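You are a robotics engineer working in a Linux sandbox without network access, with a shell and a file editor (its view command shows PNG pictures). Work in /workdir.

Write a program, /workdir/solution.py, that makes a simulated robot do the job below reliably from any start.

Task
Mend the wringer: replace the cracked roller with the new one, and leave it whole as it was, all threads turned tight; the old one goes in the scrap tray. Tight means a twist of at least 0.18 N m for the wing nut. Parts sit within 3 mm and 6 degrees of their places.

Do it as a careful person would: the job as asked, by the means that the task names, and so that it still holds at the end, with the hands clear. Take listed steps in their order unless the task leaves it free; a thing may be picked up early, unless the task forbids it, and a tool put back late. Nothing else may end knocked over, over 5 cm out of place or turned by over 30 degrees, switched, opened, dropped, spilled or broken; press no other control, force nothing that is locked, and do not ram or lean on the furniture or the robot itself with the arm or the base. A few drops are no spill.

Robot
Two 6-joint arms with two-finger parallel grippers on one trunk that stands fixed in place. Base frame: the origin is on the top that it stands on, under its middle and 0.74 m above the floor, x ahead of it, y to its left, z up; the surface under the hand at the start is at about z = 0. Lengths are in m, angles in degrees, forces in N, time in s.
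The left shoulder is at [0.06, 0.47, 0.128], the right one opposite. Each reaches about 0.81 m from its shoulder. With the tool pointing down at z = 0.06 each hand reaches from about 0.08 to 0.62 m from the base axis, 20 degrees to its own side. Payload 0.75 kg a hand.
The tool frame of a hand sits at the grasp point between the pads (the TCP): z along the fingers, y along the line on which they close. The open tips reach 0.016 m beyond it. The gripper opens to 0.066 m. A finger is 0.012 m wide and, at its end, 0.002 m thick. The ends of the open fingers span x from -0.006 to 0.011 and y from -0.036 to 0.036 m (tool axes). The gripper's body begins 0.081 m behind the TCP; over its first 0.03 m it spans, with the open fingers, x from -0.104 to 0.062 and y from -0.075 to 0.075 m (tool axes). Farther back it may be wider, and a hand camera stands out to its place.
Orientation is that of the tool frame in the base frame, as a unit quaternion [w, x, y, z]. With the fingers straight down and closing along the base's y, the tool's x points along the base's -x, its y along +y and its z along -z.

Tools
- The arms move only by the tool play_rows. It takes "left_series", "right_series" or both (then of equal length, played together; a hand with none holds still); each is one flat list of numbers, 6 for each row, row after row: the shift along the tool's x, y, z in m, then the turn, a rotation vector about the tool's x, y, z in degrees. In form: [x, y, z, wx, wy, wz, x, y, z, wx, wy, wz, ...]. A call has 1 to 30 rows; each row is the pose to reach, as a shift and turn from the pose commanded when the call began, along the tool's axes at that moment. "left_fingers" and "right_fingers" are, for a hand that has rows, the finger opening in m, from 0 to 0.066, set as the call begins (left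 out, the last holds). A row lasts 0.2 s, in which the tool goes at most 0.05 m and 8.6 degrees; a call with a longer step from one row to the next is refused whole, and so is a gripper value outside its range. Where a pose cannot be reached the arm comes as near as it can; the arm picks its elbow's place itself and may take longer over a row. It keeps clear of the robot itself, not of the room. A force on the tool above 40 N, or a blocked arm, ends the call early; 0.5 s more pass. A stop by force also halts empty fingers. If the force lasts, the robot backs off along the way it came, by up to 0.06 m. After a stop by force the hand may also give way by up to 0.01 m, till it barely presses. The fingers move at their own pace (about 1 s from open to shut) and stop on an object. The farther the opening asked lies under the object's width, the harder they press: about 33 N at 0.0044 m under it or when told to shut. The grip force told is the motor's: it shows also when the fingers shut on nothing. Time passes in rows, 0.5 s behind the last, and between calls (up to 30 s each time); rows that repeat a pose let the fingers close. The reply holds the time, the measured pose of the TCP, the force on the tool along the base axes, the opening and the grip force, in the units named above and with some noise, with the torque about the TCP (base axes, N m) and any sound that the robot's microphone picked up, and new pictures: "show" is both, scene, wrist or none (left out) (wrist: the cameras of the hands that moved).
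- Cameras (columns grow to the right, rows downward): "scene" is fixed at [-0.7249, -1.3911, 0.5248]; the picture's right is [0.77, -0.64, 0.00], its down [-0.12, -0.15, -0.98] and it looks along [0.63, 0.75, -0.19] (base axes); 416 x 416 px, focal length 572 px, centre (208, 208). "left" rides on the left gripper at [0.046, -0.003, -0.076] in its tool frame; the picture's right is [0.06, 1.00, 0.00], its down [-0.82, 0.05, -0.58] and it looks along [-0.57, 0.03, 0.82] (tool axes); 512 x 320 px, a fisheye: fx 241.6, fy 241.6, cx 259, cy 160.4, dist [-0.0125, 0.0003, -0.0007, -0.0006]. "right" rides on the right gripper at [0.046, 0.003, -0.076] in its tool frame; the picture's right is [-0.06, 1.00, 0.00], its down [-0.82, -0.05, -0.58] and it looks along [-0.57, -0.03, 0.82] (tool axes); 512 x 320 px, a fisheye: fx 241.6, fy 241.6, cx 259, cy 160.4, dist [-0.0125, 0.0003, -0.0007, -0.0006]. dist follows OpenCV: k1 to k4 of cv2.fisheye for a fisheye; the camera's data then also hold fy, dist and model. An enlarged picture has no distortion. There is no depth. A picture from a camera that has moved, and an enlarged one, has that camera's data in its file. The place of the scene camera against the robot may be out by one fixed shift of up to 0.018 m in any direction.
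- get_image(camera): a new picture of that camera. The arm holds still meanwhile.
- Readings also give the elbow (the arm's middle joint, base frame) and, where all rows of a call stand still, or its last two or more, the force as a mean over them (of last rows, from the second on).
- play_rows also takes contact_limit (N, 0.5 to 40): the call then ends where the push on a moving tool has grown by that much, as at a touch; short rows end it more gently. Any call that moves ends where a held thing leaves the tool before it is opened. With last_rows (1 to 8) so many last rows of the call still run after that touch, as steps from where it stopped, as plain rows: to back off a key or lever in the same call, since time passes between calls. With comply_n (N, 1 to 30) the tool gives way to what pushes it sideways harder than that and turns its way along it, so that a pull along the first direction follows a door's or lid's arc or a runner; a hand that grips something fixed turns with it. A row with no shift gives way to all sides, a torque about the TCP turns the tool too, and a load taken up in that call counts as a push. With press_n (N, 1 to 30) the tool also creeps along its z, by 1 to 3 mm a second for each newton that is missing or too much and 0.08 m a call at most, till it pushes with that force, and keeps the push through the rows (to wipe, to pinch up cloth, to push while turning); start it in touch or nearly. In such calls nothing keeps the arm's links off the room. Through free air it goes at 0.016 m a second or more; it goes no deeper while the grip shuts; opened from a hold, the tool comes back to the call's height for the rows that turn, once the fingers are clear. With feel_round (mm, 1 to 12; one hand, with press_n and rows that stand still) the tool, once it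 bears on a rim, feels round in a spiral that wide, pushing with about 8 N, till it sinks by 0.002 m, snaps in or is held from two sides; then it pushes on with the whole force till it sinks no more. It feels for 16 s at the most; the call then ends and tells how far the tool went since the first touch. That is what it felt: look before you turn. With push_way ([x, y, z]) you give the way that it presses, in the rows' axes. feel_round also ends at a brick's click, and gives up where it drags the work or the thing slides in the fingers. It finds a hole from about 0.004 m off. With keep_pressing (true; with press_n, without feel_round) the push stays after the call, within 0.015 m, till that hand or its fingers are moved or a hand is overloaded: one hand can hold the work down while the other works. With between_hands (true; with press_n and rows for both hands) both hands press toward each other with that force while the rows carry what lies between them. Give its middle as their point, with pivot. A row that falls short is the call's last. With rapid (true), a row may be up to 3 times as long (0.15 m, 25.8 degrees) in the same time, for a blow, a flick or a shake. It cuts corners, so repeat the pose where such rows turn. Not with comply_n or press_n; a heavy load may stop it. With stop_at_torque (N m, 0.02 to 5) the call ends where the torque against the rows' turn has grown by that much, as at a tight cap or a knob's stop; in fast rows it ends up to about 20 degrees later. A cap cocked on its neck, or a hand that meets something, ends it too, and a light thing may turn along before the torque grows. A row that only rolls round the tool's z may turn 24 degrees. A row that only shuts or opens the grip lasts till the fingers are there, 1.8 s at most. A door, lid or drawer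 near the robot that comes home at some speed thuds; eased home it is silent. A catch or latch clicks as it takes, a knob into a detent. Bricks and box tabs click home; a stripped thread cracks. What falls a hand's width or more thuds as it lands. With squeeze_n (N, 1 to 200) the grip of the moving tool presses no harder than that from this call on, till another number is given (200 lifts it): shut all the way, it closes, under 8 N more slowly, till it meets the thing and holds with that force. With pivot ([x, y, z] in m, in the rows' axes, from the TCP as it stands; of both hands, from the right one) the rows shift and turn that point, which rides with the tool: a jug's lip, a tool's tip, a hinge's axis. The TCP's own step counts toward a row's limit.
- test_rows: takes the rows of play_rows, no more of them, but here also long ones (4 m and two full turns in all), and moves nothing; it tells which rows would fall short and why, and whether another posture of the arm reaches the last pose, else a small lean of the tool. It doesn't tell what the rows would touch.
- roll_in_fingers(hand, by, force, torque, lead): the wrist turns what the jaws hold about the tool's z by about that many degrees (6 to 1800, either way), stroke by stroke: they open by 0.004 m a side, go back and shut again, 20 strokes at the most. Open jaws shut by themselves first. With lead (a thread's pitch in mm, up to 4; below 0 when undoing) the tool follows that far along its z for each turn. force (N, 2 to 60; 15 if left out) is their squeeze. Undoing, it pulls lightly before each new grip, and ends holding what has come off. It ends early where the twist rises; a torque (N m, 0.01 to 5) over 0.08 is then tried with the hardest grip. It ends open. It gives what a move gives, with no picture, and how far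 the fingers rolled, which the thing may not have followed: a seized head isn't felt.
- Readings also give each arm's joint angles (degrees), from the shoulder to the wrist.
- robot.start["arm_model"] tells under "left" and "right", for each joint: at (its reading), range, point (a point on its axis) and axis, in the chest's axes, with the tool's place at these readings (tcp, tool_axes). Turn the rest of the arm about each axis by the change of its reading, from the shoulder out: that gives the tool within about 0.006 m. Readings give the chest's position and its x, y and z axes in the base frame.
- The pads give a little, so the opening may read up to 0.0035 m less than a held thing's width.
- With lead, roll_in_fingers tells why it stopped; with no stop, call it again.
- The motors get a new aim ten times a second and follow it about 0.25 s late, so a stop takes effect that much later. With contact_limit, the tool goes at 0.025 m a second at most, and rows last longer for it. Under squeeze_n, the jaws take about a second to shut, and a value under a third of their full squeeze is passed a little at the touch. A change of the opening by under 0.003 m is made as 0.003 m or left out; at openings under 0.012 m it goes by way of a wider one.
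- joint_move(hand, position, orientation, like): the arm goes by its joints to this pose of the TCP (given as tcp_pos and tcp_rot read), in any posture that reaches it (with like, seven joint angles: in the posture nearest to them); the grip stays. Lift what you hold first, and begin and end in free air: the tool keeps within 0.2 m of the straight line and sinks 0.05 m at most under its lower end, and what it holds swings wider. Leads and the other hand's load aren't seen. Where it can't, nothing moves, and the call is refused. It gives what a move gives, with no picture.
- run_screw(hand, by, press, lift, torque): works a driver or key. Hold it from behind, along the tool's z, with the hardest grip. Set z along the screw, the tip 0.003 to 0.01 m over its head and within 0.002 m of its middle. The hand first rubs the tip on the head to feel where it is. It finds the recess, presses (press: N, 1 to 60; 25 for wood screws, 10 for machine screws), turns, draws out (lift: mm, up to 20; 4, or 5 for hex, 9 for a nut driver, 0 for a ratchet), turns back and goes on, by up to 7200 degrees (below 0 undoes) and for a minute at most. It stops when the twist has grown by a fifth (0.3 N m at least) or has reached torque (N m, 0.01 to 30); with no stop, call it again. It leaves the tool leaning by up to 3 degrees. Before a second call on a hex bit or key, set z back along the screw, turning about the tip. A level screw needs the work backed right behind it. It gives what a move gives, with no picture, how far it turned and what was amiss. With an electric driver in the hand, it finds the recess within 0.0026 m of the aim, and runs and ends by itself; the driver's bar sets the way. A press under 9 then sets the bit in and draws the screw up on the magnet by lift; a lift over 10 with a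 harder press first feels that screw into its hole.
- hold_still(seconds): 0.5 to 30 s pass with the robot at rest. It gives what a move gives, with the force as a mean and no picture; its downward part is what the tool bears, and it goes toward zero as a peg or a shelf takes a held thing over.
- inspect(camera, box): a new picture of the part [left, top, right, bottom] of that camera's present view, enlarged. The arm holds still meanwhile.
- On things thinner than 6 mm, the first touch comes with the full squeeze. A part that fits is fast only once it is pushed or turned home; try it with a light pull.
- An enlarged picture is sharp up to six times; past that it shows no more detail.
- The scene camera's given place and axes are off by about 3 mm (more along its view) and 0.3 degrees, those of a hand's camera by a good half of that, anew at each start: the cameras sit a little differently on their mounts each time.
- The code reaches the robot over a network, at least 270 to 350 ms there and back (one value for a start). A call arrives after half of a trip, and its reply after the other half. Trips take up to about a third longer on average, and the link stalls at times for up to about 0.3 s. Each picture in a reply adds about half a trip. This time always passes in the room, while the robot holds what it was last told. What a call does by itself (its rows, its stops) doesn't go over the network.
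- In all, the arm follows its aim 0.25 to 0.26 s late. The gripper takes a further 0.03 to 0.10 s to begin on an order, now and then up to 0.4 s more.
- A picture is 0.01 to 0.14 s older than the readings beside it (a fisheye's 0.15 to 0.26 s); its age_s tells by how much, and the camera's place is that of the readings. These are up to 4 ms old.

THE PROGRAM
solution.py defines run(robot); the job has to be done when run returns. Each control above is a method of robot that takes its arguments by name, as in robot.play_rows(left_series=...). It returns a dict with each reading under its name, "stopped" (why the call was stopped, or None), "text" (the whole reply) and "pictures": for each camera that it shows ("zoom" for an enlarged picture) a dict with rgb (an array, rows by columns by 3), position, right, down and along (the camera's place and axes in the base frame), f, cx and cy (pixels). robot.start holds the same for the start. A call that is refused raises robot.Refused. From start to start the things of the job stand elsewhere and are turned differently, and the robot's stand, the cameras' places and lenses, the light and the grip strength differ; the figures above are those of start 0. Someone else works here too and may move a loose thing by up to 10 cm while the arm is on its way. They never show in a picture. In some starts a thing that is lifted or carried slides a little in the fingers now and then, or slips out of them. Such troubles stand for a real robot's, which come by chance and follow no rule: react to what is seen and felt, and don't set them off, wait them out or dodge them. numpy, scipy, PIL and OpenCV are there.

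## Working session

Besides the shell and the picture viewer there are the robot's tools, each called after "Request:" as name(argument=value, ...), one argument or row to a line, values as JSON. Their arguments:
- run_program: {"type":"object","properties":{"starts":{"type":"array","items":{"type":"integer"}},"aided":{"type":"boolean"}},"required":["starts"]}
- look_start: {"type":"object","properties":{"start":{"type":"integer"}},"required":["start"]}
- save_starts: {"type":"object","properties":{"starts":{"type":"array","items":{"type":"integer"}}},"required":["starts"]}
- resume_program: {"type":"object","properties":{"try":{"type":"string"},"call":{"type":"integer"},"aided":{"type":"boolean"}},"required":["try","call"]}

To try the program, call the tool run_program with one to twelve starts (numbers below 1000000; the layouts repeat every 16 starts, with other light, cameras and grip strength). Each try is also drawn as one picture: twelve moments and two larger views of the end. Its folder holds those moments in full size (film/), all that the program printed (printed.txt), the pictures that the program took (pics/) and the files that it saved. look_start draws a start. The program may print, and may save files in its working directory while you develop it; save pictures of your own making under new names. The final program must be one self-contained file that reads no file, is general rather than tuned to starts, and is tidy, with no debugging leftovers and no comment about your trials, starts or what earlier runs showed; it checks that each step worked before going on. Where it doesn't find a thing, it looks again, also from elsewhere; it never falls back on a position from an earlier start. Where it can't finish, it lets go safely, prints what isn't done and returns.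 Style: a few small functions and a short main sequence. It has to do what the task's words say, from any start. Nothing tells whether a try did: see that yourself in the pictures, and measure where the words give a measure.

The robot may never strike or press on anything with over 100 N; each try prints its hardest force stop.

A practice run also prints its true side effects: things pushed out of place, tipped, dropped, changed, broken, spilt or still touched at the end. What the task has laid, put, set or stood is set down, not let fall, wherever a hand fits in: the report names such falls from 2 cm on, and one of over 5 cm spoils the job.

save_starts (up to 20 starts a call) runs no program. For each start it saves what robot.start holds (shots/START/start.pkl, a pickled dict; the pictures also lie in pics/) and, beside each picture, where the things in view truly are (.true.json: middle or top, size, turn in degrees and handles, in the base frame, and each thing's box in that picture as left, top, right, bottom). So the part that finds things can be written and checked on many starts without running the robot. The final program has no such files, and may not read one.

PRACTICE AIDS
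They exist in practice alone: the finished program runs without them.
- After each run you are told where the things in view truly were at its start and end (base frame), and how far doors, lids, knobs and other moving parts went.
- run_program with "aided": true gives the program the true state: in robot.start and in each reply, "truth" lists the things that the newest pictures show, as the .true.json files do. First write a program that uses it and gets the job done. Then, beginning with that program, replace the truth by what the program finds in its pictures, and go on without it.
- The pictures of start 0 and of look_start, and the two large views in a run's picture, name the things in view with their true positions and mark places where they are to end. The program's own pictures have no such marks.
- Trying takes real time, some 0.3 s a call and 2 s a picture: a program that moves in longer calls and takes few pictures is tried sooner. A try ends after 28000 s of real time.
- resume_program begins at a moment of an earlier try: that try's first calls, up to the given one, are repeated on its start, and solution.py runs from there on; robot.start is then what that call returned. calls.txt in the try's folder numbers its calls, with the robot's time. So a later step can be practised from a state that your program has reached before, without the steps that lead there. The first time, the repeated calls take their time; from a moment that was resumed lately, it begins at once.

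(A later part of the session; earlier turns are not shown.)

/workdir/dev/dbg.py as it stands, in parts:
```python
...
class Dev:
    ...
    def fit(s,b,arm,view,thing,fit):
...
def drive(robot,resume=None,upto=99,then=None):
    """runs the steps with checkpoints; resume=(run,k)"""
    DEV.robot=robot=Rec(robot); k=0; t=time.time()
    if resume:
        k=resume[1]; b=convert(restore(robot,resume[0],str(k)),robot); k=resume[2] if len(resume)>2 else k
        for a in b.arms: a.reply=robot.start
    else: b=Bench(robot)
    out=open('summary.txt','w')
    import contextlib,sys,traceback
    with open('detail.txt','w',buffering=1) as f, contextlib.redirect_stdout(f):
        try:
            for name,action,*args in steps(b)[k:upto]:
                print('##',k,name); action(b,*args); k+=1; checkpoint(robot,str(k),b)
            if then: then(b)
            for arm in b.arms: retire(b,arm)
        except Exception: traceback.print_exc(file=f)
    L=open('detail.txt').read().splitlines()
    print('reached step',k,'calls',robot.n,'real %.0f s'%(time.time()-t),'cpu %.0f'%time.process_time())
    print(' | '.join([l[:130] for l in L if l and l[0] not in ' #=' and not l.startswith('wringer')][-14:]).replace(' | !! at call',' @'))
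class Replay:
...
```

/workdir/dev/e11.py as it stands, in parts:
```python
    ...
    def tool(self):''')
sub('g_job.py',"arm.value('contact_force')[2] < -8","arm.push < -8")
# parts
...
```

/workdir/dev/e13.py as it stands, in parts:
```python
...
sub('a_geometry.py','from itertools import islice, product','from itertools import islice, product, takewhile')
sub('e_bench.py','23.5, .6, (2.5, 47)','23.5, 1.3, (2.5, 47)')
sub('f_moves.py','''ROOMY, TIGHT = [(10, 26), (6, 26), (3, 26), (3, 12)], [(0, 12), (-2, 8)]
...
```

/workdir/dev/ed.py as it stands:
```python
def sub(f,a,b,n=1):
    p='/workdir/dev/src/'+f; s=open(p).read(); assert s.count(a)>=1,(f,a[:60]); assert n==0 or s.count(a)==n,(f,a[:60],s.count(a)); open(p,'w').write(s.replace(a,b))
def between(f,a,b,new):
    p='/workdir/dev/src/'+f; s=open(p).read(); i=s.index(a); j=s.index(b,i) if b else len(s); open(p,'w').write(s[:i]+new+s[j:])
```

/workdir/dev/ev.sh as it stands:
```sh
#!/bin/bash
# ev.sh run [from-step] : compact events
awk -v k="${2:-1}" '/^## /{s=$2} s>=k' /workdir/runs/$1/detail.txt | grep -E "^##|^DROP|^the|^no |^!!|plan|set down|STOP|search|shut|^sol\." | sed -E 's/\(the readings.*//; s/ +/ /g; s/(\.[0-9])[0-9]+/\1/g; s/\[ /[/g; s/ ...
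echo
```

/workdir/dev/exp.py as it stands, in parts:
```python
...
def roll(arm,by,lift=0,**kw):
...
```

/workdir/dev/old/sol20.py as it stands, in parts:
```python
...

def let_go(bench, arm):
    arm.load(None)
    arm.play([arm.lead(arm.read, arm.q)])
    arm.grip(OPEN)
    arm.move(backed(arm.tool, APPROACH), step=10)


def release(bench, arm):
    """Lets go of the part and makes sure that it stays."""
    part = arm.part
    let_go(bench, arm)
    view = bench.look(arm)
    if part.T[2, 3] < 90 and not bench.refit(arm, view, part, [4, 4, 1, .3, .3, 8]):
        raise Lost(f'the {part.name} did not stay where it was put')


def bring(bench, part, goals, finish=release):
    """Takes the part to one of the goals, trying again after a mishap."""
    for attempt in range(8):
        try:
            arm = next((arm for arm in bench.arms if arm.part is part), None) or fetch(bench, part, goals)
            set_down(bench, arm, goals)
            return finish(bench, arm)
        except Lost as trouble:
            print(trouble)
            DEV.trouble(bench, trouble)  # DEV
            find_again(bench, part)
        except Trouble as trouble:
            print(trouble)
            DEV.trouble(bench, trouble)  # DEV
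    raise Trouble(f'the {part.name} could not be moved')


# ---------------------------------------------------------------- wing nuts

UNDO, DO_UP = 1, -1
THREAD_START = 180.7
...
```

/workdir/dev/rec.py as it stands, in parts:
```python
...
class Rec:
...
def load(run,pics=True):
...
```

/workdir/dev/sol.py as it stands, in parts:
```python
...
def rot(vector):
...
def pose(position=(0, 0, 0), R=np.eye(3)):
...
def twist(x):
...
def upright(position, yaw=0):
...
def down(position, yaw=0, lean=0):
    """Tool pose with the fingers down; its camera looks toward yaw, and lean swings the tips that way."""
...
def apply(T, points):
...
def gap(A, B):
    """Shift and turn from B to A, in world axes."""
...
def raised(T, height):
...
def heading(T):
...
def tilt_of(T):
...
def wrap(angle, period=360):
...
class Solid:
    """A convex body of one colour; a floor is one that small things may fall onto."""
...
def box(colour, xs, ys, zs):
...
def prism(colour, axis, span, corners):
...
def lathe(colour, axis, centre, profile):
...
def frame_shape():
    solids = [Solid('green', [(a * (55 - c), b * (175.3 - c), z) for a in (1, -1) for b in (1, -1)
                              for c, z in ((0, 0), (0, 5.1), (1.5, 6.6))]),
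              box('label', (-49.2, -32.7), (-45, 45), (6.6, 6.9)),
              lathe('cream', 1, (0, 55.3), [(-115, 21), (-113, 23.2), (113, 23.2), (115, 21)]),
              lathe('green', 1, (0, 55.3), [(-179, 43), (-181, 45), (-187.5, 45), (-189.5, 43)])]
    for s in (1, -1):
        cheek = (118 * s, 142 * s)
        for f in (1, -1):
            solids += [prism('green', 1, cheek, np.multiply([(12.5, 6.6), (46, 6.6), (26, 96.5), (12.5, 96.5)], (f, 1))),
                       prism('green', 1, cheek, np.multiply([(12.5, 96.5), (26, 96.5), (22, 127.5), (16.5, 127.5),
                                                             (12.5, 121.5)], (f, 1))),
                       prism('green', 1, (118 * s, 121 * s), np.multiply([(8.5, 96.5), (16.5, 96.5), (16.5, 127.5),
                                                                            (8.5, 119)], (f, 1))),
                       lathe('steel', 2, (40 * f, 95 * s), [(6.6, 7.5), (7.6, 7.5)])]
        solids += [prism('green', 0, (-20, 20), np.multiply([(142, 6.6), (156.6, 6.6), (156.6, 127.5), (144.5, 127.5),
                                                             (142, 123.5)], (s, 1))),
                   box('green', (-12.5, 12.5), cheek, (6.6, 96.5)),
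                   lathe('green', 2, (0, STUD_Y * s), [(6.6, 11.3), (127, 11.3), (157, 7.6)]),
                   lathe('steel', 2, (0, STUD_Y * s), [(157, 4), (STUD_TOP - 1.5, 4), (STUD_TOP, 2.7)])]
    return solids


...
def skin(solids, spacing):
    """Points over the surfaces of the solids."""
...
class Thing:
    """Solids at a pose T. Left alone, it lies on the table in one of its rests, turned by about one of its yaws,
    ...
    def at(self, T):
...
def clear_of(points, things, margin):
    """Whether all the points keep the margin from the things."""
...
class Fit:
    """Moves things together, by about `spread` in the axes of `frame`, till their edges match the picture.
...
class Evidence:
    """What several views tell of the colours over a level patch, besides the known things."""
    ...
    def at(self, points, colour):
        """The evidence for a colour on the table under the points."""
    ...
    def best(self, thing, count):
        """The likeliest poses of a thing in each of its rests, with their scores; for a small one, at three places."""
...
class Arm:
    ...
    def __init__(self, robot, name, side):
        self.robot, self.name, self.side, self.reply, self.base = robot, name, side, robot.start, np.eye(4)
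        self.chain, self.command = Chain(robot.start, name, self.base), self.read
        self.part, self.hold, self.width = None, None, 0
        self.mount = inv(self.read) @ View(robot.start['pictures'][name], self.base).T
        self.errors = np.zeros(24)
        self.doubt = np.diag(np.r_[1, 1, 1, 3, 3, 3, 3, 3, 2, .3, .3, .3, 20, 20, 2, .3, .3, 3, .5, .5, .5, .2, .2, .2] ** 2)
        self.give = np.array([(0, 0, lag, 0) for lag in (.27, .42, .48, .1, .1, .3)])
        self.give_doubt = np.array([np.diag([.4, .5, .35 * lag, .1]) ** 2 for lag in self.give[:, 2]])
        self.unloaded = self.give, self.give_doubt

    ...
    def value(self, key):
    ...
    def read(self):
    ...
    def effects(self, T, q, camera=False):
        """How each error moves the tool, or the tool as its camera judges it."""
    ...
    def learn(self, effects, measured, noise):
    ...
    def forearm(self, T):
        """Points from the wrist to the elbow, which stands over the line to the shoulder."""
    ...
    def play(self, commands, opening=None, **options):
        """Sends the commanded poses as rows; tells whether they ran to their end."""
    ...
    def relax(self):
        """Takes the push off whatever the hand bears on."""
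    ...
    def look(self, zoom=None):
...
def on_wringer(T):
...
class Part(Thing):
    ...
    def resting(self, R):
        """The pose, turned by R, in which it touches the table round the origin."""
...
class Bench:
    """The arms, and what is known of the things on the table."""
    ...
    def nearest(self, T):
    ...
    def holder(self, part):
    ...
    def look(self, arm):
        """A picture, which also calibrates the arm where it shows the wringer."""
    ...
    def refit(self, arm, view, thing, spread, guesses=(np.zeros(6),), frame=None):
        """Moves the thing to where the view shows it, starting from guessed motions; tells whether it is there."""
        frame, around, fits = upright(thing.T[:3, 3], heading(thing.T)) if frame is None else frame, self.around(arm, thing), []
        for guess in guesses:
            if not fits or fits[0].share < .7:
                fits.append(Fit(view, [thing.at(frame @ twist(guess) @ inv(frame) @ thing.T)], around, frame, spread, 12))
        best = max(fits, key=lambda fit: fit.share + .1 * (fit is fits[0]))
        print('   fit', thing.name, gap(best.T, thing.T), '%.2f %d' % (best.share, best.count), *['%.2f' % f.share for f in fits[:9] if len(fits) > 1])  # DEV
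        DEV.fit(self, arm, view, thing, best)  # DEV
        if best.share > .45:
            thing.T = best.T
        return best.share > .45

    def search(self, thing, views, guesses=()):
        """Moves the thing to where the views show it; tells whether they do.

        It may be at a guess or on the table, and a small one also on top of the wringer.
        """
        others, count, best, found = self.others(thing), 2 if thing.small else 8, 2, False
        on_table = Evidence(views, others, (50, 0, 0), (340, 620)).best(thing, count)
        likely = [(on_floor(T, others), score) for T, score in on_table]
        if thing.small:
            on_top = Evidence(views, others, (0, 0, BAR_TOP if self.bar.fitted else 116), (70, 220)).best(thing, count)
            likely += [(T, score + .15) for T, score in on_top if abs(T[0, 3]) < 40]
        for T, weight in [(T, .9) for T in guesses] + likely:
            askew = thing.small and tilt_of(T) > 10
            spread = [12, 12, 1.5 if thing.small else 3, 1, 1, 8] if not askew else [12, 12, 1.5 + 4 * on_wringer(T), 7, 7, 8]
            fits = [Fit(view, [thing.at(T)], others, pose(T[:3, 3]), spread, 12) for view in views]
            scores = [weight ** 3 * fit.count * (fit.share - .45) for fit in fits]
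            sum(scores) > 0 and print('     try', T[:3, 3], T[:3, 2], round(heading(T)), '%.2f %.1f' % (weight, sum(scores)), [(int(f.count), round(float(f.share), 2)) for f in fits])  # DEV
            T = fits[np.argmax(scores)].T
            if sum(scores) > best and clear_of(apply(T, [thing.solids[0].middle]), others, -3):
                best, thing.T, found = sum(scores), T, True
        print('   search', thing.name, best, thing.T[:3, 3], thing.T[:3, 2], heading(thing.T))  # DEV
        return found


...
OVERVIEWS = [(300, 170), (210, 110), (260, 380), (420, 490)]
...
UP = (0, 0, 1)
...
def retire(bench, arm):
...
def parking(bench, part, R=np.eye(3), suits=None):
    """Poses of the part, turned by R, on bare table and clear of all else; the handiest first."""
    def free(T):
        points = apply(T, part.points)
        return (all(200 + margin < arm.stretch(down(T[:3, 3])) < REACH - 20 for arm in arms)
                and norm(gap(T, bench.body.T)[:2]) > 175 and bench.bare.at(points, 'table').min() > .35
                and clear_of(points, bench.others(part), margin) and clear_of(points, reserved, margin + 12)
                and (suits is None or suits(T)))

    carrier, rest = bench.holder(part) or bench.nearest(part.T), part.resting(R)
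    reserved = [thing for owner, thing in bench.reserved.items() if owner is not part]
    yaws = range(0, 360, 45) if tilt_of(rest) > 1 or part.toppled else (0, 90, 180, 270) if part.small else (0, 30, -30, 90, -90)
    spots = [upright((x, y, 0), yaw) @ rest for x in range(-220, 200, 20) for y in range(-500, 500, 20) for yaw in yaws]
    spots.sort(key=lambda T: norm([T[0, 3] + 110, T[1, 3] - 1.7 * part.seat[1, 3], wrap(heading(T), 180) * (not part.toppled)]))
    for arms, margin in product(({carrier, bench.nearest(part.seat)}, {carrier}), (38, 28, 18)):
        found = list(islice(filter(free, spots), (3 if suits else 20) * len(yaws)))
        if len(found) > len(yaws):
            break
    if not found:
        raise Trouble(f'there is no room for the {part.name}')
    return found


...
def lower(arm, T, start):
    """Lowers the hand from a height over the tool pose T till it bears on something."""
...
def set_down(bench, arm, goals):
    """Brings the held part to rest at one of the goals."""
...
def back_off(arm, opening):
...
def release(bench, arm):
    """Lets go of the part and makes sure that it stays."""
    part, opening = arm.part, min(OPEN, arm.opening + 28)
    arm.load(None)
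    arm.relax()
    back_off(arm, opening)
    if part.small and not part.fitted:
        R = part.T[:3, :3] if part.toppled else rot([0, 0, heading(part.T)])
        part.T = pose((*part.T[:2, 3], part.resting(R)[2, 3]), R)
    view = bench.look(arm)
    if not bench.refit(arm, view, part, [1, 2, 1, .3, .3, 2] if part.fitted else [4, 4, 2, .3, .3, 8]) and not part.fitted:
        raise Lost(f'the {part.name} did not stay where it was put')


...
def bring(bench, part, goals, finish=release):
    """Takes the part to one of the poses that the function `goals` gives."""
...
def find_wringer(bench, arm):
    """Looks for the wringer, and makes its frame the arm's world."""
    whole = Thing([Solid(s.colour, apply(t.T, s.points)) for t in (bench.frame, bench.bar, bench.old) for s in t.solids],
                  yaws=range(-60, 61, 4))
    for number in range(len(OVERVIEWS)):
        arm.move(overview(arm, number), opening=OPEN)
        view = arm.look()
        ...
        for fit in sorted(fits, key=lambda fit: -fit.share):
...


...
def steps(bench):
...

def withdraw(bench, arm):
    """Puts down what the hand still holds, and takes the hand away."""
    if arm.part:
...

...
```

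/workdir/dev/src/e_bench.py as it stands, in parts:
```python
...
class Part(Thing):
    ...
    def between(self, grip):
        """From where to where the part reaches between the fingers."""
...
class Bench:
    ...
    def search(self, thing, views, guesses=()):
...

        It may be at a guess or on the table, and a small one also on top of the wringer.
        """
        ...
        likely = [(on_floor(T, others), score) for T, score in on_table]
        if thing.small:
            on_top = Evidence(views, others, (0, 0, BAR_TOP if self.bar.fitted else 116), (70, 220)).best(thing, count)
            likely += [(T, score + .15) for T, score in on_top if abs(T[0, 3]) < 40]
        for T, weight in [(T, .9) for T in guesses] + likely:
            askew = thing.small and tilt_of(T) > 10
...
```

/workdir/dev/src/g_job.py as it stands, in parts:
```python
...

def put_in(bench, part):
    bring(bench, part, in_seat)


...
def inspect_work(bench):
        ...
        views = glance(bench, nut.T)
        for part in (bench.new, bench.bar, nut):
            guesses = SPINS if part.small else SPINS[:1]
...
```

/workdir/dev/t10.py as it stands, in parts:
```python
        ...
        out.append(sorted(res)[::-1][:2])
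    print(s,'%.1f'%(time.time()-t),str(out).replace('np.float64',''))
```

```bash
cd /workdir/dev; cat > t45.py <<'E'
import glob,re,sys,numpy as np
from rec import load
for d in sorted(sum((glob.glob('/workdir/runs/'+g+'*') for g in sys.argv[1:]),[])):
    t=open(d+'/detail.txt').read()
    if '## 8' not in t: continue
    s=t.split('## 7')[1].split('## 8')[0]; num=lambda x:np.array(re.findall(r'-?\d+\.?\d*',x),float)
    tail=s[s.rfind('set down new'):].splitlines() if 'set down new' in s else ['[0 0]']
    sd=num(tail[0].split('[')[1])[1]; rel=[num(l.split('[')[1]) for l in tail if 'fit new' in l]
    fin=[num(l.split('[')[1])[:2].round(1).tolist() for l in t.splitlines() if 'final new' in l]
    L=load(d,False); o=[x for x in L[0]['r']['truth'] if x['name']=='cracked roller'][0]['centre']; seq=[]
    for e in L:
        for x in e['r'].get('truth',[]):
            if x['name']=='new roller' and abs(x['centre'][2]-.102)<.002:
                v=(np.subtract(x['centre'],o)*1000)[:2].round().astype(int).tolist()
                if not seq or seq[-1][1]!=v: seq.append((e['n'],v))
    print(d[-11:],'set %.1f'%sd,'release',[(round(r[1],1),r[6]) for r in rel][:1],'final',fin,'true',seq[-4:])
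E
python3 t45.py 026 027 | sed 's/np.float64//g'
```

```text
026_start34 set -0.7 release [((1.1), (1.0))] final [[-0.1, 0.4], [-0.4, 0.3]] true [(433, [1, -1]), (434, [0, -1]), (435, [1, -2]), (437, [0, 0])]
026_start35 set 0.8 release [((0.8), (1.0))] final [[0.0, 1.7], [-3.3, 1.5]] true [(436, [1, 0]), (437, [0, 0]), (438, [1, 0]), (439, [0, 0])]
026_start39 set 0.9 release [((1.6), (0.8))] final [[1.0, 2.6], [1.0, 1.6]] true [(434, [0, 0]), (435, [0, 1]), (436, [1, 0]), (440, [1, 1])]
026_start41 set 2.2 release [((-0.7), (0.99))] final [[0.4, 1.4], [0.1, 1.3]] true [(433, [1, 0]), (434, [1, 1]), (439, [0, 1])]
026_start45 set 0.8 release [((0.4), (0.98))] final [[0.3, 1.3], [-0.1, 0.9]] true [(433, [0, 0])]
026_start46 set -0.7 release [((-0.2), (0.88))] final [[-3.2, -0.8], [-3.9, -0.7]] true [(428, [0, 0])]
026_start48 set -0.8 release [((0.2), (1.0))] final [[0.4, -0.6], [0.2, -0.9]] true [(477, [0, 0])]
026_start52 set -1.5 release [((0.5), (0.98))] final [[0.3, -1.1], [0.1, -1.2]] true [(433, [1, -2]), (436, [0, -2]), (437, [1, -2])]
026_start58 set 0.5 release [((-0.1), (0.99))] final [[-0.2, 0.4], [-0.4, 0.6]] true [(426, [0, -1]), (432, [-1, -1]), (433, [0, -1])]
026_start59 set 0.3 release [((-0.6), (0.97))] final [[0.8, -0.2], [0.3, 0.4]] true [(437, [0, 1]), (439, [0, -1]), (440, [0, 0]), (443, [1, 0])]
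026_start60 set -0.2 release [((-0.0), (1.0))] final [[0.7, -0.2], [0.0, 0.2]] true [(424, [1, -1]), (428, [0, -1]), (493, [1, -1]), (494, [0, -1])]
027_start64 set -0.2 release [((-0.5), (0.96))] final [] true [(569, [1, -1]), (575, [0, -1])]
027_start65 set -1.4 release [((-0.1), (0.99))] final [[0.7, -1.5], [0.4, -2.1]] true [(415, [0, 0]), (416, [1, -1])]
027_start66 set 1.0 release [((1.2), (0.92))] final [[0.7, 2.1], [0.4, 2.3]] true [(458, [1, -1]), (459, [0, 0]), (463, [1, 0]), (533, [0, -2])]
027_start68 set -0.1 release [((0.0), (0.99))] final [[-3.0, 0.3], [-4.0, 0.7]] true [(476, [0, 0])]
027_start69 set -2.7 release [((-0.1), (1.0))] final [[0.9, -2.6], [0.5, -2.7]] true [(435, [1, 0]), (436, [1, -1]), (437, [1, -3])]
027_start70 set 0.7 release [((-0.8), (0.98))] final [[-0.1, 0.1], [-0.5, 0.6]] true [(440, [-1, -2]), (441, [1, 1]), (442, [1, 0]), (446, [0, 0])]
027_start72 set 0.2 release [((0.8), (0.99))] final [[-3.1, 1.3], [-3.8, 0.9]] true [(645, [0, 0]), (647, [-1, 0]), (649, [0, 0])]
027_start75 set 1.6 release [((-0.4), (1.0))] final [[1.0, 1.2], [0.8, 1.2]] true [(423, [0, -2]), (476, [1, 1])]
027_start76 set 1.1 release [((-0.3), (1.0))] final [[0.6, 0.8], [0.4, 1.0]] true [(512, [-1, 0]), (543, [0, 0]), (565, [0, 1]), (568, [1, 1])]
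027_start77 set 0.1 release [((1.7), (1.0))] final [[0.2, 1.8], [0.1, 1.5]] true [(452, [0, -1])]
027_start78 set -1.1 release [((0.8), (1.0))] final [[0.9, -0.2], [0.5, 0.0]] true [(471, [0, -1]), (473, [1, -1]), (537, [0, -1]), (538, [1, -1])]
027_start79 set 0.7 release [((-0.3), (0.97))] final [[-3.1, 0.2], [-4.2, -0.5]] true [(450, [0, 0]), (455, [-1, 0])]
```

```bash
cd /workdir && bash dev/ev.sh 027_start64 7 | cut -c1-130 | head -30;  bash dev/ev.sh 027_start66 8 | cut -c1-130 | head -32
```

```text
## 7 putting in the new roller
 plan new roller False 10 26 tilt 28 [0. 1. 3.] [-23. 23.]
 shut new roller [0. -0.2 0.3 -0.0 -0.1 -0.2 ] 45.3 [-1.7 1.4 -0.2]
DROP new roller at [1. 237. 31.] call 528
the hand was stopped on its way @530
 set down new roller [-0.1 -0.2 23.4 -1.0 -1. -0.3] stretch 543 tilt 25
the new roller did not go home @551
 set down new roller [0.9 -0.2 0.5 -0.0 0.3 0.0] stretch 583 tilt 39
## 8 putting in the bearing
 plan bearing left False 6 26 tilt 0 [0. -2. 47.] [-9. 9.]
 shut bearing [-0.1 0.0 0.5 0.0 -0.0 0.3 ] 16.6 [-0.8 0.7 0.5]
 set down bearing [0.1 0.7 0.6 -0.4 -0.2 0.0] stretch 535 tilt 0
## 9 putting in the bearing
 plan bearing right False 6 26 tilt 0 [0. 2. 47.] [-9. 9.]
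 shut bearing [-0.3 0.8 -0.8 0.1 0.2 -0.0] 16.6 [3.4 1.8 0.9]
DROP bearing at [3. -137. 163.] call 622
the bearing has slipped out of the fingers @625
 search bearing 6.5 [6.9 -200.8 119.7] [-0.3 0.0 0.9] 90.8
 search bearing 2.8 [-32.7 84.8 125.8] [0.0 -0.8 0.5] -0.0
 plan bearing right True 10 26 tilt 30 [-0. 0. 48.] [-9. 9.]
the bearing is not where it was @635
 search bearing 2 [-32.7 84.8 125.8] [0.0 -0.8 0.5] -0.0
sol.Lost: the bearing is not where it was
sol.Trouble: the bearing is nowhere to be seen

## 8 putting in the bearing
 plan bearing left False 6 26 tilt 0 [0. 2. 47.] [-9. 9.]
 shut bearing [1.0 -0.9 -0.1 -0.2 -0.1 -0.1 ] 16.6 [1.3 -0.2 -0.6]
DROP bearing at [-1. 130. 160.] call 479
the bearing has slipped out of the fingers @482
 search bearing 11.9 [-12.4 118.4 126.1] [0.7 0.6 0.0] 37.8
no hand can move the bearing @487 @487 @487 @487 @487
 plan bearing left True 0 12 tilt 45 [-7. 1. 15.] [-17. 26.]
 shut bearing [0.3 0.6 0.4 0.1 -0.0 -0.0] 46.8 [1.4 -2.6 -0.4]
 STOP stopped in row 5 (hand): the force on the tool passed its limit at 40 N 
the hand was stopped on its way @495
the hand has nowhere to put the left bearing @495
 STOP stopped in row 5 (hand): the held thing left the tool; the commanded pose is now the measured one
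the bearing has slipped out of the fingers @497
 search bearing 2.8 [-14.3 120.9 127.4] [0.8 0.5 -0.0] 32.6
no hand can move the bearing @501 @501 @501 @501 @501
 plan bearing left True 0 12 tilt 45 [-3. 5. 18.] [-26. 17.]
 shut bearing [-0.8 0.3 -0.2 0.1 0.1 -0.1] 48.2 [3.1 -1.2 0.9]
 STOP stopped in row 6 (hand): the force on the tool passed its limit at 40 N 
the hand was stopped on its way @509
the hand has nowhere to put the left bearing @509
 STOP stopped in row 5 (hand): the held thing left the tool; the commanded pose is now the measured one
the bearing has slipped out of the fingers @511
 search bearing 4.4 [-8.3 122.7 124.5] [0.5 0.5 0.5] 42.5
no hand can move the bearing @516
 plan bearing right True -2 8 tilt 30 [-7. -1. 17.] [-11. 11.]
the bearing is not where it was @519
 search bearing 8.3 [-8.6 122.3 123.4] [0.5 0.6 0.6] 45.3
no hand can move the bearing @524
 plan bearing right True -2 8 tilt 30 [-7. -1. 17.] [-11. 11.]
 shut bearing [-0.3 0.1 5.9 0.3 -0.2 0.3 ] 18.7 [-0.9 -1.1 6.6]
```

```bash
cd /workdir && for r in 027_start69 026_start52 026_start41 027_start75; do echo == $r; awk '/^## /{s=$2} s==7' runs/$r/detail.txt | sed -E 's/ +/ /g; s/(\.[0-9])[0-9]+/\1/g; s/\[ /[/g' | cut -c1-110 | tail -16 | grep -E "lower|set down|fit new"; done
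```

```text
== 027_start69
 fit new roller [-0.4 0.2 -0.1 0.1 -0. 0.0] 0.6 78 0.6 0.6 0.6 0.5 0.5
 lower 30.0 [0.2 -1.7 5.2 ] [-2.4 8.2 -7.5]
 lower 22.5 [0.2 -1.9 5.0] [-1.5 4.4 -6. ]
 lower 15.0 [0.7 -0.9 4.1] [-2.8 6.4 -7.8]
 lower 7.5 [0.0 -0.8 1.9] [-2.5 6.4 -7.6]
 lower 0.0 [-0.1 -0.5 1.6] [-3.2 6.4 -7.9]
 lower -3.0 [0.1 -1.6 4.2] [-0.1 0.4 -5.6]
 lower -5.0 [0.1 -2.5 6.1] [-0.4 -0.6 -1.4]
 lower -7.0 [0.0 -2.5 7.9] [-0.1 1.1 -3.3]
 fit new roller [0.3 0.2 -0.4 1.0 -0.0 0.5] 0.9 151
 set down new roller [0.3 -2.6 0.2 0.2 -0.8 0.1] stretch 569 tilt 22
 fit new roller [0.1 -0.1 -0.1 -0.0 0. -0.0] 1.0 113
== 026_start52
 fit new roller [0.4 -0.1 0.1 -0.0 -0. 0.0] 0.7 74
 lower 30.0 [0.0 -0.6 -0.3 ] [1.4 -2. -6. ]
 lower 22.5 [0.2 -1.5 0.8] [1.5 -4.2 -5.6]
 lower 15.0 [-0.1 -0.1 2.2] [0.4 1.1 -4.6]
 lower 7.5 [-0.6 0.6 0.7] [-2.6 6. -8. ]
 lower 0.0 [0.5 -2.3 0.9] [2.6 -5.2 -3. ]
 lower -3.0 [0.5 -2.1 3.5 ] [2.9 -6.1 2. ]
 lower -5.0 [0.5 -2.1 5.5 ] [0.1 -1.1 -1.5]
 lower -7.0 [0.3 -1.7 7.7 ] [-0.3 1.4 -5.7]
 fit new roller [0.3 0.2 0.0 0.6 -0.0 -0.1 ] 0.9 241
 set down new roller [0.7 -1.4 1.2 -0.2 -0.3 0.0] stretch 565 tilt 0
 fit new roller [-0.4 0.4 -0.6 0.0 0. -0.0] 0.9 172
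== 026_start41
 fit new roller [0.2 -0.0 -0.0 -0.0 0. -0. ] 0.6 75 0.6 0.5 0.6 0.5 0.4
 lower 30.0 [0.9 1.4 0.9] [2.4 4.4 -3.8]
 lower 22.5 [0.3 -0.0 1.0] [0.3 0.9 -4. ]
 lower 15.0 [0.6 0.2 0.4 ] [1.8 1.1 -4.5]
 lower 7.5 [-0.0 0.8 0.3] [0. 0. -5.2]
 lower 0.0 [0.3 0.5 1.8] [-0.3 0.9 -5.4]
 lower -3.0 [0.4 1.8 4.2] [-2.2 -2.5 -4.1]
 lower -5.0 [0.4 1.8 6.2] [0. -0.5 -0.2]
 lower -7.0 [0.5 1.7 8.2 ] [-1.6 -1.4 3.3]
 fit new roller [0.0 0.5 -0.4 -0.8 -0.0 -0.0] 0.9 231
 set down new roller [0.8 2.1 1.1 -0.0 -0.4 -0.0] stretch 512 tilt 0
 fit new roller [-0.6 -0.6 -0.6 -0.0 0. -0.0] 0.9 175
== 027_start75
 fit new roller [-0.1 -0.1 -0.0 -0.1 0. 0. ] 0.4 74 0.4 0.4 0.5 0.3 0.4
 lower 30.0 [0.6 -0.3 0.2] [-0.8 -1.2 -6.7]
 lower 22.5 [0.5 -0.0 -0.3] [-0.7 0. -6.6]
 lower 15.0 [1.0 0.7 -0.0] [2.9 2.2 -4. ]
 lower 7.5 [0.8 0.3 1.4] [-1.6 -2.5 -5.5]
 lower 0.0 [0.6 1.1 0.7] [0.6 0.1 -4.9]
 lower -3.0 [0.6 1.2 3.8] [-1.4 -2.6 -4.9]
 lower -5.0 [0.6 1.2 5.8] [1.2 1.8 1.8]
 lower -7.0 [0.6 1.2 7.8] [-3. -4.7 0.6]
 fit new roller [0.2 0.1 -0.4 -0.6 -0.0 0. ] 0.9 246
 set down new roller [0.8 1.5 1.0 -0.0 -0.6 -0.0] stretch 493 tilt 0
 fit new roller [-0.3 -0.4 -0.6 -0.0 0. -0.0] 1.0 174
```

```bash
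cd /workdir/dev && cat > e14.py <<'E'
from ed import *
between('e_bench.py',"        if thing.small:\n            on_top","        for T, weight in",'''        for top in [raised(self.bar.T, 8), pose((0, 0, 116))][:thing.small * (2 - self.bar.fitted)]:
            on_top = Evidence(views, others, top[:3, 3], 70 + 150 * np.abs(top[:2, 1])).best(thing, count)
            likely += [(T, score + .15) for T, score in on_top if abs((inv(top) @ T)[0, 3]) < top[2, 3] / 8 + 18]
''')
sub('e_bench.py','and a small one also on top of the wringer.','and a small one also on top of the bar or the wringer.')
sub('g_job.py','''def put_in(bench, part):
    bring(bench, part, in_seat)
''','''def centre(bench, arm):
    """Slides the roller to the middle of its end play, and lets go of it."""
    arm.relax()
    for _ in range(8):
        if abs(arm.part.T[1, 3]) > .7:
            arm.play([pose((0, -np.clip(arm.part.T[1, 3], -1.5, 1.5), 0)) @ arm.command])
            print('   centre', arm.part.T[:3, 3], arm.value('contact_force'))  # DEV
    release(bench, arm)


def put_in(bench, part):
    bring(bench, part, in_seat, centre if part is bench.new else release)
''')
sub('g_job.py','for part in (bench.new, bench.bar, nut):','for part in (bench.bar, nut):')
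E
python3 e14.py && python3 build.py; sed -n 1,60p t35.py; cat t42.py; bash ev.sh 027_start69 8 | cut -c1-130 | head -22; bash ev.sh 027_start76 9 | cut -c1-130 | head -22
```

```text
"""offline: cases of lost small parts -> /tmp/case_*.pkl (bench, part name, views, truth)"""
from t25 import *
import re,io,contextlib,os
def cases(run):
    d='/workdir/runs/'+run; k=0; out=[]; lines=open(d+'/detail.txt').read().splitlines()
    for i,l in enumerate(lines):
        if l.startswith('== checkpoint'): k=int(l.split()[2])
        m=re.match('the (.*(?:nut|bearing)) has slipped',l)
        if m: out.append((k,m[1],int(lines[i+1].split()[-1])))
    return out
def build(run):
    for k,name,n in cases(run):
        f=f'/workdir/dev/cases/{run}_{n}.pkl'
        if os.path.exists(f): continue
        b,rp,_=fresh(run,k); p=[t for t in b.things if t.name==name][0]; P=[e for e in rp.L if e['n']>n and e['name']=='get_image'][:2]
        if len(P)<2: continue
        with contextlib.redirect_stdout(io.StringIO()): V=views_at(b,rp.L,[e['n'] for e in P])
        o=np.array([t for t in rp.L[0]['r']['truth'] if t['name']=='pressure bar'][0]['centre'])*(1000,1000,0)
        e=[e for e in rp.L if e['n']<=n and 'left_tcp_pos' in e['r']][-1]; a=b.arms[P[0]['kw']['camera']=='right']; at=np.array(e['r'][a.name+'_tcp_pos'])*1000-o
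        others=[apply(t.T,t.points.mean(0)) for t in b.things if isinstance(t,Part) and t is not p]
        T=[(np.array(t['centre'])*1000-o,t['yaw'],t.get('tilt')) for e in P for t in e['r']['truth'] if name.split()[-1] in t['name']]
        T=[t for t in T if min(norm(t[0]-c) for c in others)>15]
        for x in b.arms: x.robot=None; x.reply={k:v for k,v in x.reply.items() if k not in('pictures','truth')}
        for v in V: v.log=v.log.astype(np.float16)
        pickle.dump((b,name,V,at,T[0] if T else None),open(f,'wb'))
def get(f):
    b,name,V,at,T=pickle.load(open(f,'rb'))
    for v in V: v.log=v.log.astype(np.float32)
    class R: start=pickle.load(open('/workdir/shots/0/start.pkl','rb'))
    for a in b.arms: a.robot_start=R.start
    chains=[a.chain for a in b.arms]; b=convert(b,None)
    for a,c in zip(b.arms,chains): a.chain=c
    return b,[t for t in b.things if t.name==name][0],V,at,T
if __name__=="__main__":
    os.makedirs('cases',exist_ok=True)
    for d in sorted(glob.glob('/workdir/runs/'+sys.argv[1])): build(os.path.basename(d))
    print(sorted(os.listdir('cases')))
"""search only, on saved cases"""
from t35 import *
ims=[]; files=sorted(glob.glob('cases/'+sys.argv[1]+'*'))[int(sys.argv[2])::int(sys.argv[3])]
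for f in files:
    b,p,V,at,T=get(f); out=io.StringIO(); p.T=upright((*at[:2],0)); t0=time.time()
    if 'bearing' in p.name and b.bar.fitted: print('bar fitted?')
    with contextlib.redirect_stdout(out): ok=b.search(p,V,(p.T,*p.perches))
    c=apply(p.T,(p.points.min(0)+p.points.max(0))/2); good=T is not None and ok and norm(c-T[0])<7 and abs(tilt_of(p.T)-T[2])<12
    print('ok ' if good else 'BAD',f[6:-4].replace('start',''),p.name.split()[-1],'true',T and (T[0].round().astype(int).tolist(),T[2]),'' if good else (ok,c.round().astype(int).tolist()),'%.0f'%tilt_of(p.T),'s%.0f'%float(out.getvalue().splitlines()[-1].split(p.name)[1].split()[0]),'%.0fs'%(time.time()-t0),flush=True)

## 8 putting in the bearing
 plan bearing left False 6 26 tilt 0 [0. -2. 47.] [-9. 9.]
 shut bearing [0.7 -1.3 0.4 -0.1 -0.1 -0.0] 16.5 [0.4 -2.5 -0.4]
DROP bearing at [-2. 132. 160.] call 457
the bearing has slipped out of the fingers @460
 search bearing 3.4 [-11.3 127.5 124.9] [0.7 -0.3 0.5] 62.9
 plan bearing left True 10 26 tilt 0 [-0. 3. 46.] [-8. 8.]
the bearing is not where it was @466
 search bearing 8.4 [-11.8 124.8 124.5] [0.7 -0.2 0.5] 76.1
 plan bearing left True 10 26 tilt 0 [0. 3. 46.] [-8. 8.]
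 shut bearing [0.2 0.5 1.1 0.1 0.1 0.0] 16.5 [2.7 -3.8 1. ]
 set down bearing [1.3 -1.4 -11.4 -0.3 -0.1 0.1] stretch 321 tilt 1
the bearing did not stay where it was put @498
 search bearing 19.8 [-209.7 198.3 11.9] [-0.4 0.9 -0.0] -64.6
 plan bearing left True 10 26 tilt 30 [5. 0. 46.] [-8. 8.]
 shut bearing [1.2 -0.7 3.4 -0.4 -0.2 0.5] 16.5 [-1.8 0.6 3.1]
 set down bearing [0.1 -2.0 -0.3 -0.3 0.5 0.5] stretch 303 tilt 60
the bearing did not stay where it was put @525
 search bearing 37.9 [-212.8 212.8 -0.0] [-0. 0. 1.] 38.0
 plan bearing left False 6 26 tilt 0 [0. -2. 47.] [-9. 9.]
 shut bearing [0.7 1.2 -1.0 0.3 -0.0 -0.2] 16.5 [-0.4 -1.6 -0.9]

## 9 putting in the bearing
 plan bearing right False 6 26 tilt 0 [0. 2. 47.] [-9. 9.]
 shut bearing [0.2 0.4 0.7 0.1 -0.1 0.4] 16.5 [-0.5 -0.5 0. ]
DROP bearing at [-99. -117. 103.] call 630
the bearing has slipped out of the fingers @633
 search bearing 23.9 [-83.4 -125.1 11.9] [0.2 -0.9 0.0] -74.8
no hand can move the bearing @637 @637 @637 @637 @637
 plan bearing right True -2 8 tilt 15 [-6. -3. 10.] [-16. 20.]
 shut bearing [1.0 -0.1 2.8 0.0 -0.4 0.0] 29.9 [-0.3 -1.8 4.1]
 set down bearing [2.5 -0.9 -2.6 -0.3 -0.8 0.2] stretch 248 tilt 15
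the bearing did not stay where it was put @664
 search bearing 29.1 [-18.3 -428.6 12.0] [0.2 -0.9 -0.0] -73.1
 plan bearing right True 10 26 tilt 30 [-5. 0. 46.] [-8. 8.]
 shut bearing [1. 0.5 0.5 0.0 0.0 -0.0] 16.5 [-2. 1.7 0. ]
 set down bearing [2.1 0.2 1.0 0.4 -0.6 0.0] stretch 249 tilt 56
 search bearing 36.2 [-19.1 -439.1 1.1 ] [-0. 0. 1.] 63.6
 plan bearing right False 6 26 tilt 0 [0. -2. 47.] [-9. 9.]
 shut bearing [0.1 0.1 -0.1 0.0 -0.1 -0.0] 16.5 [0.5 0.2 0.3]
 set down bearing [0.8 -0.1 0.6 0.4 -0.3 -0.0] stretch 452 tilt 0
## 10 putting in the pressure bar
 plan pressure bar False 10 26 tilt 0 [0. 2. 12.] [-17. 17.]
```

```bash
cd /workdir/dev && python3 -m pyflakes final.py 2>&1 | head; python3 -m pycodestyle --version 2>&1 | head -1; awk 'length>120{n++} END{print n, "lines over 120"}' final.py; awk 'length>120{print FILENAME":"FNR": "length}' final.py | awk '{print $2}' | sort -n | tail -3; wc final.py; python3 - <<'E'
import ast,re
s=open('/workdir/dev/final.py').read(); t=ast.parse(s)
names=[n.name for n in ast.walk(t) if isinstance(n,(ast.FunctionDef,ast.ClassDef))]+[x.id for n in t.body if isinstance(n,ast.Assign) for y in n.targets for x in ast.walk(y) if isinstance(x,ast.Name)]+[a.name for n in t.body if isinstance(n,(ast.Import,ast.ImportFrom)) for a in n.names]
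print([n for n in set(names) if len(re.findall(r'\b'+n+r'\b',s))<2])
print(sorted([(n.end_lineno-n.lineno+1,n.name) for n in ast.walk(t) if isinstance(n,ast.FunctionDef)])[-12:])
E
(timeout 500 python3 t42.py 0 0 2 > /tmp/a.txt 2>&1 & timeout 500 python3 t42.py 0 1 2 > /tmp/b.txt 2>&1; wait); cat /tmp/a.txt /tmp/b.txt | cut -c1-3 | sort | uniq -c
```

```text
python3.13: No module named pyflakes
python3.13: No module named pycodestyle
22 lines over 120
129
129
135
 1579  9598 74220 final.py
['run']
[(17, 'get_ready'), (18, 'marks'), (19, 'plan'), (20, 'search'), (21, 'frame_shape'), (21, 'parking'), (22, 'outline'), (24, 'play'), (24, 'set_down'), (25, 'travel'), (26, 'bring'), (28, 'move')]
     10 BAD
     39 ok 
```

```bash
cd /workdir/dev && for f in src/*.py; do awk -v f=$f 'length>120 && !/# DEV$/{print f":"FNR": "$0}' $f; done
```

```text
src/b_shapes.py:62:             solids += [prism('green', 1, cheek, np.multiply([(12.5, 6.6), (46, 6.6), (26, 96.5), (12.5, 96.5)], (f, 1))),
src/b_shapes.py:108:     return [prism('paper', 1, (-210, 210), [(-96.5, 0), (-95.5, 0), (56, 265)]), box('paper', (-95, 96.5), (-210, 210), (0, 1))]
src/c_vision.py:183:     points = [s.middle + (skin([s], max(norm(s.extent) / 12, 2)) - s.middle) * np.maximum(1 - 3 / s.extent, .4) for s in solids]
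src/c_vision.py:193:     ring = [(low + (high - low) * (i / 4, j / 4, 0)) * (1, 1, 0) for i, j in product(range(5), repeat=2) if {i, j} & {0, 4}]
src/d_arm.py:12:         self.zero, self.range, points, axes = (np.array(model[k])[self.JOINTS] for k in ('at', 'range', 'point', 'axis'))
src/d_arm.py:57:         self.doubt = np.diag(np.r_[1, 1, 1, 3, 3, 3, 3, 3, 2, .3, .3, .3, 20, 20, 2, .3, .3, 3, .5, .5, .5, .2, .2, .2] ** 2)
src/d_arm.py:77:         return self.base @ pose(1000 * self.value('tcp_pos'), Rotation.from_quat(np.roll(self.value('tcp_rot'), -1)).as_matrix())
src/d_arm.py:152:         return [pose(A[:3, 3] + shift * t, rot(yaw * t) @ rot(tilt * t) @ A[:3, :3]) for t in np.arange(1, count + 1) / count]
src/e_bench.py:33:         self.perches = [self.seat @ twist([0, 0, self.depth * rise, tilt, 0, 0]) for rise, tilt in ((0, 0), (1, 0), (.5, 5), (.5, -5))]
src/e_bench.py:113:         self.bearings = [Bearing(f'{arm.name} bearing', bearing_shape(), (0, 131.5 * arm.side, 104)) for arm in self.arms]
src/e_bench.py:146:         frame, around, fits = upright(thing.T[:3, 3], heading(thing.T)) if frame is None else frame, self.around(arm, thing), []
src/e_bench.py:149:                 fits.append(Fit(view, [thing.at(frame @ twist(guess) @ inv(frame) @ thing.T)], around, frame, spread, 12))
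src/e_bench.py:170:             spread = [12, 12, 1.5 if thing.small else 3, 1, 1, 8] if not askew else [12, 12, 1.5 + 4 * on_wringer(T), 7, 7, 8]
src/f_moves.py:9: SLANTS = [(UP, UP), *(pair for x, y in product((0, .7, -.7), repeat=2) if x or y for pair in (((x, y, 1), UP), (UP, (x, y, 1))))]
src/f_moves.py:18:     """Corner poses of ways between two columns of poses, low and short ones first: across, round by the front, or plumb."""
src/f_moves.py:79:         if (max(map(arm.stretch, stations)) < REACH and (points[:, 2] > least).all() and clear_of(points, others, margin)
src/f_moves.py:117:     yaws = range(0, 360, 45) if tilt_of(rest) > 1 or part.toppled else (0, 90, 180, 270) if part.small else (0, 30, -30, 90, -90)
src/f_moves.py:119:     spots.sort(key=lambda T: norm([T[0, 3] + 110, T[1, 3] - 1.7 * part.seat[1, 3], wrap(heading(T), 180) * (not part.toppled)]))
src/f_moves.py:300:     if not bench.refit(arm, view, part, [1, 2, 1, .3, .3, 2] if part.fitted else [4, 4, 2, .3, .3, 8]) and not part.fitted:
src/g_job.py:109:     whole = Thing([Solid(s.colour, apply(t.T, s.points)) for t in (bench.frame, bench.bar, bench.old) for s in t.solids],
src/g_job.py:120:                 return arm.learn(arm.effects(arm.read, arm.q, camera=True), gap(inv(fit.T) @ view.tool, arm.tool), np.eye(6))
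src/g_job.py:127:     for T in (arm.tool, down((-40, y, 270)), down((0, y, 235), -90 * arm.side), down((0, y, 235), 180), down((0, y, 235))):
```

```bash
cd /workdir/dev && cp sol.py old/sol28pre.py && cat > e15.py <<'E'
from ed import *
between('b_shapes.py',"        cheek = (118 * s, 142 * s)","                       lathe('steel', 2, (40 * f",'''        cheek, lip = (118 * s, 142 * s), (118 * s, 121 * s)
        for f in (1, -1):
            jaws = [(cheek, [(12.5, 6.6), (46, 6.6), (26, 96.5), (12.5, 96.5)]),
                    (cheek, [(12.5, 96.5), (26, 96.5), (22, 127.5), (16.5, 127.5), (12.5, 121.5)]),
                    (lip, [(8.5, 96.5), (16.5, 96.5), (16.5, 127.5), (8.5, 119)])]
            solids += [*(prism('green', 1, span, np.multiply(corners, (f, 1))) for span, corners in jaws),
''')
sub('b_shapes.py',"(56, 265)]), box('paper'","(56, 265)]),\n            box('paper'")
sub('c_vision.py',"""    points = [s.middle + (skin([s], max(norm(s.extent) / 12, 2)) - s.middle) * np.maximum(1 - 3 / s.extent, .4) for s in solids]
""","""    points = [s.middle + (skin([s], max(norm(s.extent) / 12, 2)) - s.middle) * np.maximum(1 - 3 / s.extent, .4)
              for s in solids]
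""")
sub('c_vision.py',"* (1, 1, 0) for i, j in product(range(5), repeat=2) if {i, j} & {0, 4}]","* (1, 1, 0)\n            for i, j in product(range(5), repeat=2) if {i, j} & {0, 4}]")
sub('d_arm.py',"""        self.zero, self.range, points, axes = (np.array(model[k])[self.JOINTS] for k in ('at', 'range', 'point', 'axis'))
""","""        self.zero, self.range, points, axes = (np.array(model[key])[self.JOINTS]
                                               for key in ('at', 'range', 'point', 'axis'))
""")
sub('d_arm.py',"""        self.errors = np.zeros(24)
        self.doubt = np.diag(np.r_[1, 1, 1, 3, 3, 3, 3, 3, 2, .3, .3, .3, 20, 20, 2, .3, .3, 3, .5, .5, .5, .2, .2, .2] ** 2)
""","""        self.errors = np.zeros(24)
        self.doubt = np.diag(np.ravel([(1, 1, 1, 3, 3, 3), (3, 3, 2, .3, .3, .3),
                                       (20, 20, 2, .3, .3, 3), (.5, .5, .5, .2, .2, .2)]) ** 2)
""")
sub('d_arm.py',"""        return self.base @ pose(1000 * self.value('tcp_pos'), Rotation.from_quat(np.roll(self.value('tcp_rot'), -1)).as_matrix())
""","""        R = Rotation.from_quat(np.roll(self.value('tcp_rot'), -1)).as_matrix()
        return self.base @ pose(1000 * self.value('tcp_pos'), R)
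""")
sub('d_arm.py',"rot(tilt * t) @ A[:3, :3]) for t in np.arange(1, count + 1) / count]","rot(tilt * t) @ A[:3, :3])\n                for t in np.arange(1, count + 1) / count]")
sub('e_bench.py',"tilt, 0, 0]) for rise, tilt in ((0, 0)","tilt, 0, 0])\n                        for rise, tilt in ((0, 0)")
sub('e_bench.py',"(0, 131.5 * arm.side, 104)) for arm in self.arms]","(0, 131.5 * arm.side, 104))\n                         for arm in self.arms]")
between('e_bench.py',"        frame, around, fits = upright(","        best = max(fits","""        frame = upright(thing.T[:3, 3], heading(thing.T)) if frame is None else frame
        around, fits = self.around(arm, thing), []
        for guess in guesses:
            if not fits or fits[0].share < .7:
                guessed = thing.at(frame @ twist(guess) @ inv(frame) @ thing.T)
                fits.append(Fit(view, [guessed], around, frame, spread, 12))
""")
between('e_bench.py',"        for top in [raised(self.bar.T, 8)","            on_top = Evidence","""        tops = [raised(self.bar.T, 8)] if self.bar.fitted else [raised(self.bar.T, 8), pose((0, 0, 116))]
        for top in tops if thing.small else ():
""")
between('e_bench.py',"            askew = thing.small and","            fits = [Fit(view, [thing.at(T)]","""            spread = [12, 12, 1.5 if thing.small else 3, 1, 1, 8]
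            if thing.small and tilt_of(T) > 10:
                spread = [12, 12, 5.5 if on_wringer(T) else 1.5, 7, 7, 8]
""")
sub('f_moves.py',"if x or y for pair in (((x, y, 1), UP)","if x or y\n                      for pair in (((x, y, 1), UP)")
sub('f_moves.py','"""Corner poses of ways between two columns of poses, low and short ones first: across, round by the front, or plumb."""','"""Corners of ways between two columns of poses, low and short ones first: across, by the front, or plumb."""')
sub('f_moves.py',"""(points[:, 2] > least).all() and clear_of(points, others, margin)
                and clear_of(arm.forearm(tool), others, 35 + margin / 2) and all(map(arm.reaches, stations))):""","""(points[:, 2] > least).all()
                and clear_of(points, others, margin) and clear_of(arm.forearm(tool), others, 35 + margin / 2)
                and all(map(arm.reaches, stations))):""")
between('f_moves.py',"    carrier, rest = bench.holder(part)","    for arms, margin in product(","""    def distance(T):
        return norm([T[0, 3] + 110, T[1, 3] - 1.7 * part.seat[1, 3], 0 if part.toppled else wrap(heading(T), 180)])

    carrier, rest = bench.holder(part) or bench.nearest(part.T), part.resting(R)
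    reserved = [thing for owner, thing in bench.reserved.items() if owner is not part]
    yaws = range(0, 360, 45 if tilt_of(rest) > 1 or part.toppled else 90) if part.small else (0, 30, -30, 90, -90)
    grid = product(range(-220, 200, 20), range(-500, 500, 20), yaws)
    spots = sorted((upright((x, y, 0), yaw) @ rest for x, y, yaw in grid), key=distance)
""")
sub('f_moves.py',"""    view = bench.look(arm)
    if not bench.refit(arm, view, part, [1, 2, 1, .3, .3, 2] if part.fitted else [4, 4, 2, .3, .3, 8]) and not part.fitted:
""","""    spread = [1, 2, 1, .3, .3, 2] if part.fitted else [4, 4, 2, .3, .3, 8]
    if not bench.refit(arm, bench.look(arm), part, spread) and not part.fitted:
""")
between('g_job.py',"    whole = Thing([Solid(","    for number in range(len(OVERVIEWS)):","""    solids = [Solid(s.colour, apply(t.T, s.points)) for t in (bench.frame, bench.bar, bench.old) for s in t.solids]
    whole = Thing(solids, yaws=range(-60, 61, 4))
""")
sub('g_job.py',"""                return arm.learn(arm.effects(arm.read, arm.q, camera=True), gap(inv(fit.T) @ view.tool, arm.tool), np.eye(6))
""","""                effects = arm.effects(arm.read, arm.q, camera=True)
                return arm.learn(effects, gap(inv(fit.T) @ view.tool, arm.tool), np.eye(6))
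""")
sub('g_job.py',"""    for T in (arm.tool, down((-40, y, 270)), down((0, y, 235), -90 * arm.side), down((0, y, 235), 180), down((0, y, 235))):
""","""    for T in (arm.tool, down((-40, y, 270)), *(down((0, y, 235), yaw) for yaw in (-90 * arm.side, 180, 0))):
""")
between('g_job.py',"def withdraw(bench, arm):",None,'''def let_go(bench, arm):
    """Puts down what the hand holds: on bare table if it can, or else on whatever lies under it."""
    part = arm.part
    try:
        set_down(bench, arm, parking(bench, part))
    except Trouble:
        lower(arm, raised(arm.tool, -part.T[2, 3]), part.T[2, 3])
    release(bench, arm)


def withdraw(bench, arm):
    """Frees the hand and takes it away."""
    if arm.part:
        with suppress(Exception):
            let_go(bench, arm)
    if arm.opening < 40 and not arm.part:
        with suppress(Exception):
            back_off(arm, 60)
    with suppress(Exception):
        retire(bench, arm)


def run(robot):
    bench = Bench(robot)
    todo = steps(bench)
    try:
        while todo:
            name, action, *arguments = todo[0]
            action(bench, *arguments)
            print('done:', name)
            del todo[0]
    except Exception as trouble:
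        print(f'{trouble}; not done:', ', '.join(name for name, *_ in todo))
    for arm in sorted(bench.arms, key=lambda arm: arm.part is not None):
        withdraw(bench, arm)
''')
E
python3 e15.py && python3 build.py && awk 'length>120{print FILENAME":"FNR": "length}' final.py; python3 - <<'E'
import sys; sys.path[:0]=['/workdir/dev','/workdir/dev/old']
import sol,sol28pre as o,numpy as np
a,b=sol.frame_shape(),o.frame_shape(); print(len(a),len(b),all(np.allclose(x.points,y.points) for x,y in zip(a,b)))
E
(timeout 300 python3 mock.py q 2 5 11 > /tmp/mA.txt 2>&1 &  timeout 300 python3 mock.py q 4 14 15 > /tmp/mB.txt 2>&1; wait); cat /tmp/mA.txt /tmp/mB.txt | cut -c1-200
```

```text
28 28 True
===== 2 29s robot 812 s
===== 5 26s robot 804 s
===== 11 31s robot 806 s
===== 4 25s robot 806 s
===== 14 24s robot 798 s
===== 15 35s robot 811 s
```

```bash
cd /workdir && cp dev/sol.py dev/old/sol28.py && cat > solution.py <<'E'
import sys; sys.path.insert(0,'/workdir/dev')
from dbg import *
import contextlib
def run(robot):
    x=[round(t['centre'][0]*1000) for t in robot.start['truth'] if t['name']=='new roller']
    modes={311:('set_down',1),244:('lower',3),228:('stroke',3),154:('set_down',4),224:('set_down',6),232:('lower','new')}
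    mode=next((m for k,m in modes.items() if x and abs(k-x[0])<=1),None); print('mode',mode)
    if mode:
        old=getattr(sol,mode[0]); n=[0,0]
        def f(*a,**k):
            n[0]+=1
            if not n[1] and (n[0]==mode[1] or mode[1]=='new' and a[0].part.name=='new roller'): n[1]=1; raise RuntimeError('injected')
            return old(*a,**k)
        setattr(sol,mode[0],f)
    DEV.robot=r=Rec(robot)
    with open('detail.txt','w',buffering=1) as o, contextlib.redirect_stdout(o): sol.run(r)
    L=open('detail.txt').read().splitlines()
    print(sum(l.startswith('done') for l in L),'done |',' | '.join([l[:90] for l in L if l and l[0] not in ' #=' and not l.startswith(('wringer','done'))][-8:]).replace(' | !! at call',' @'))
E
```

```text
(no output)
```

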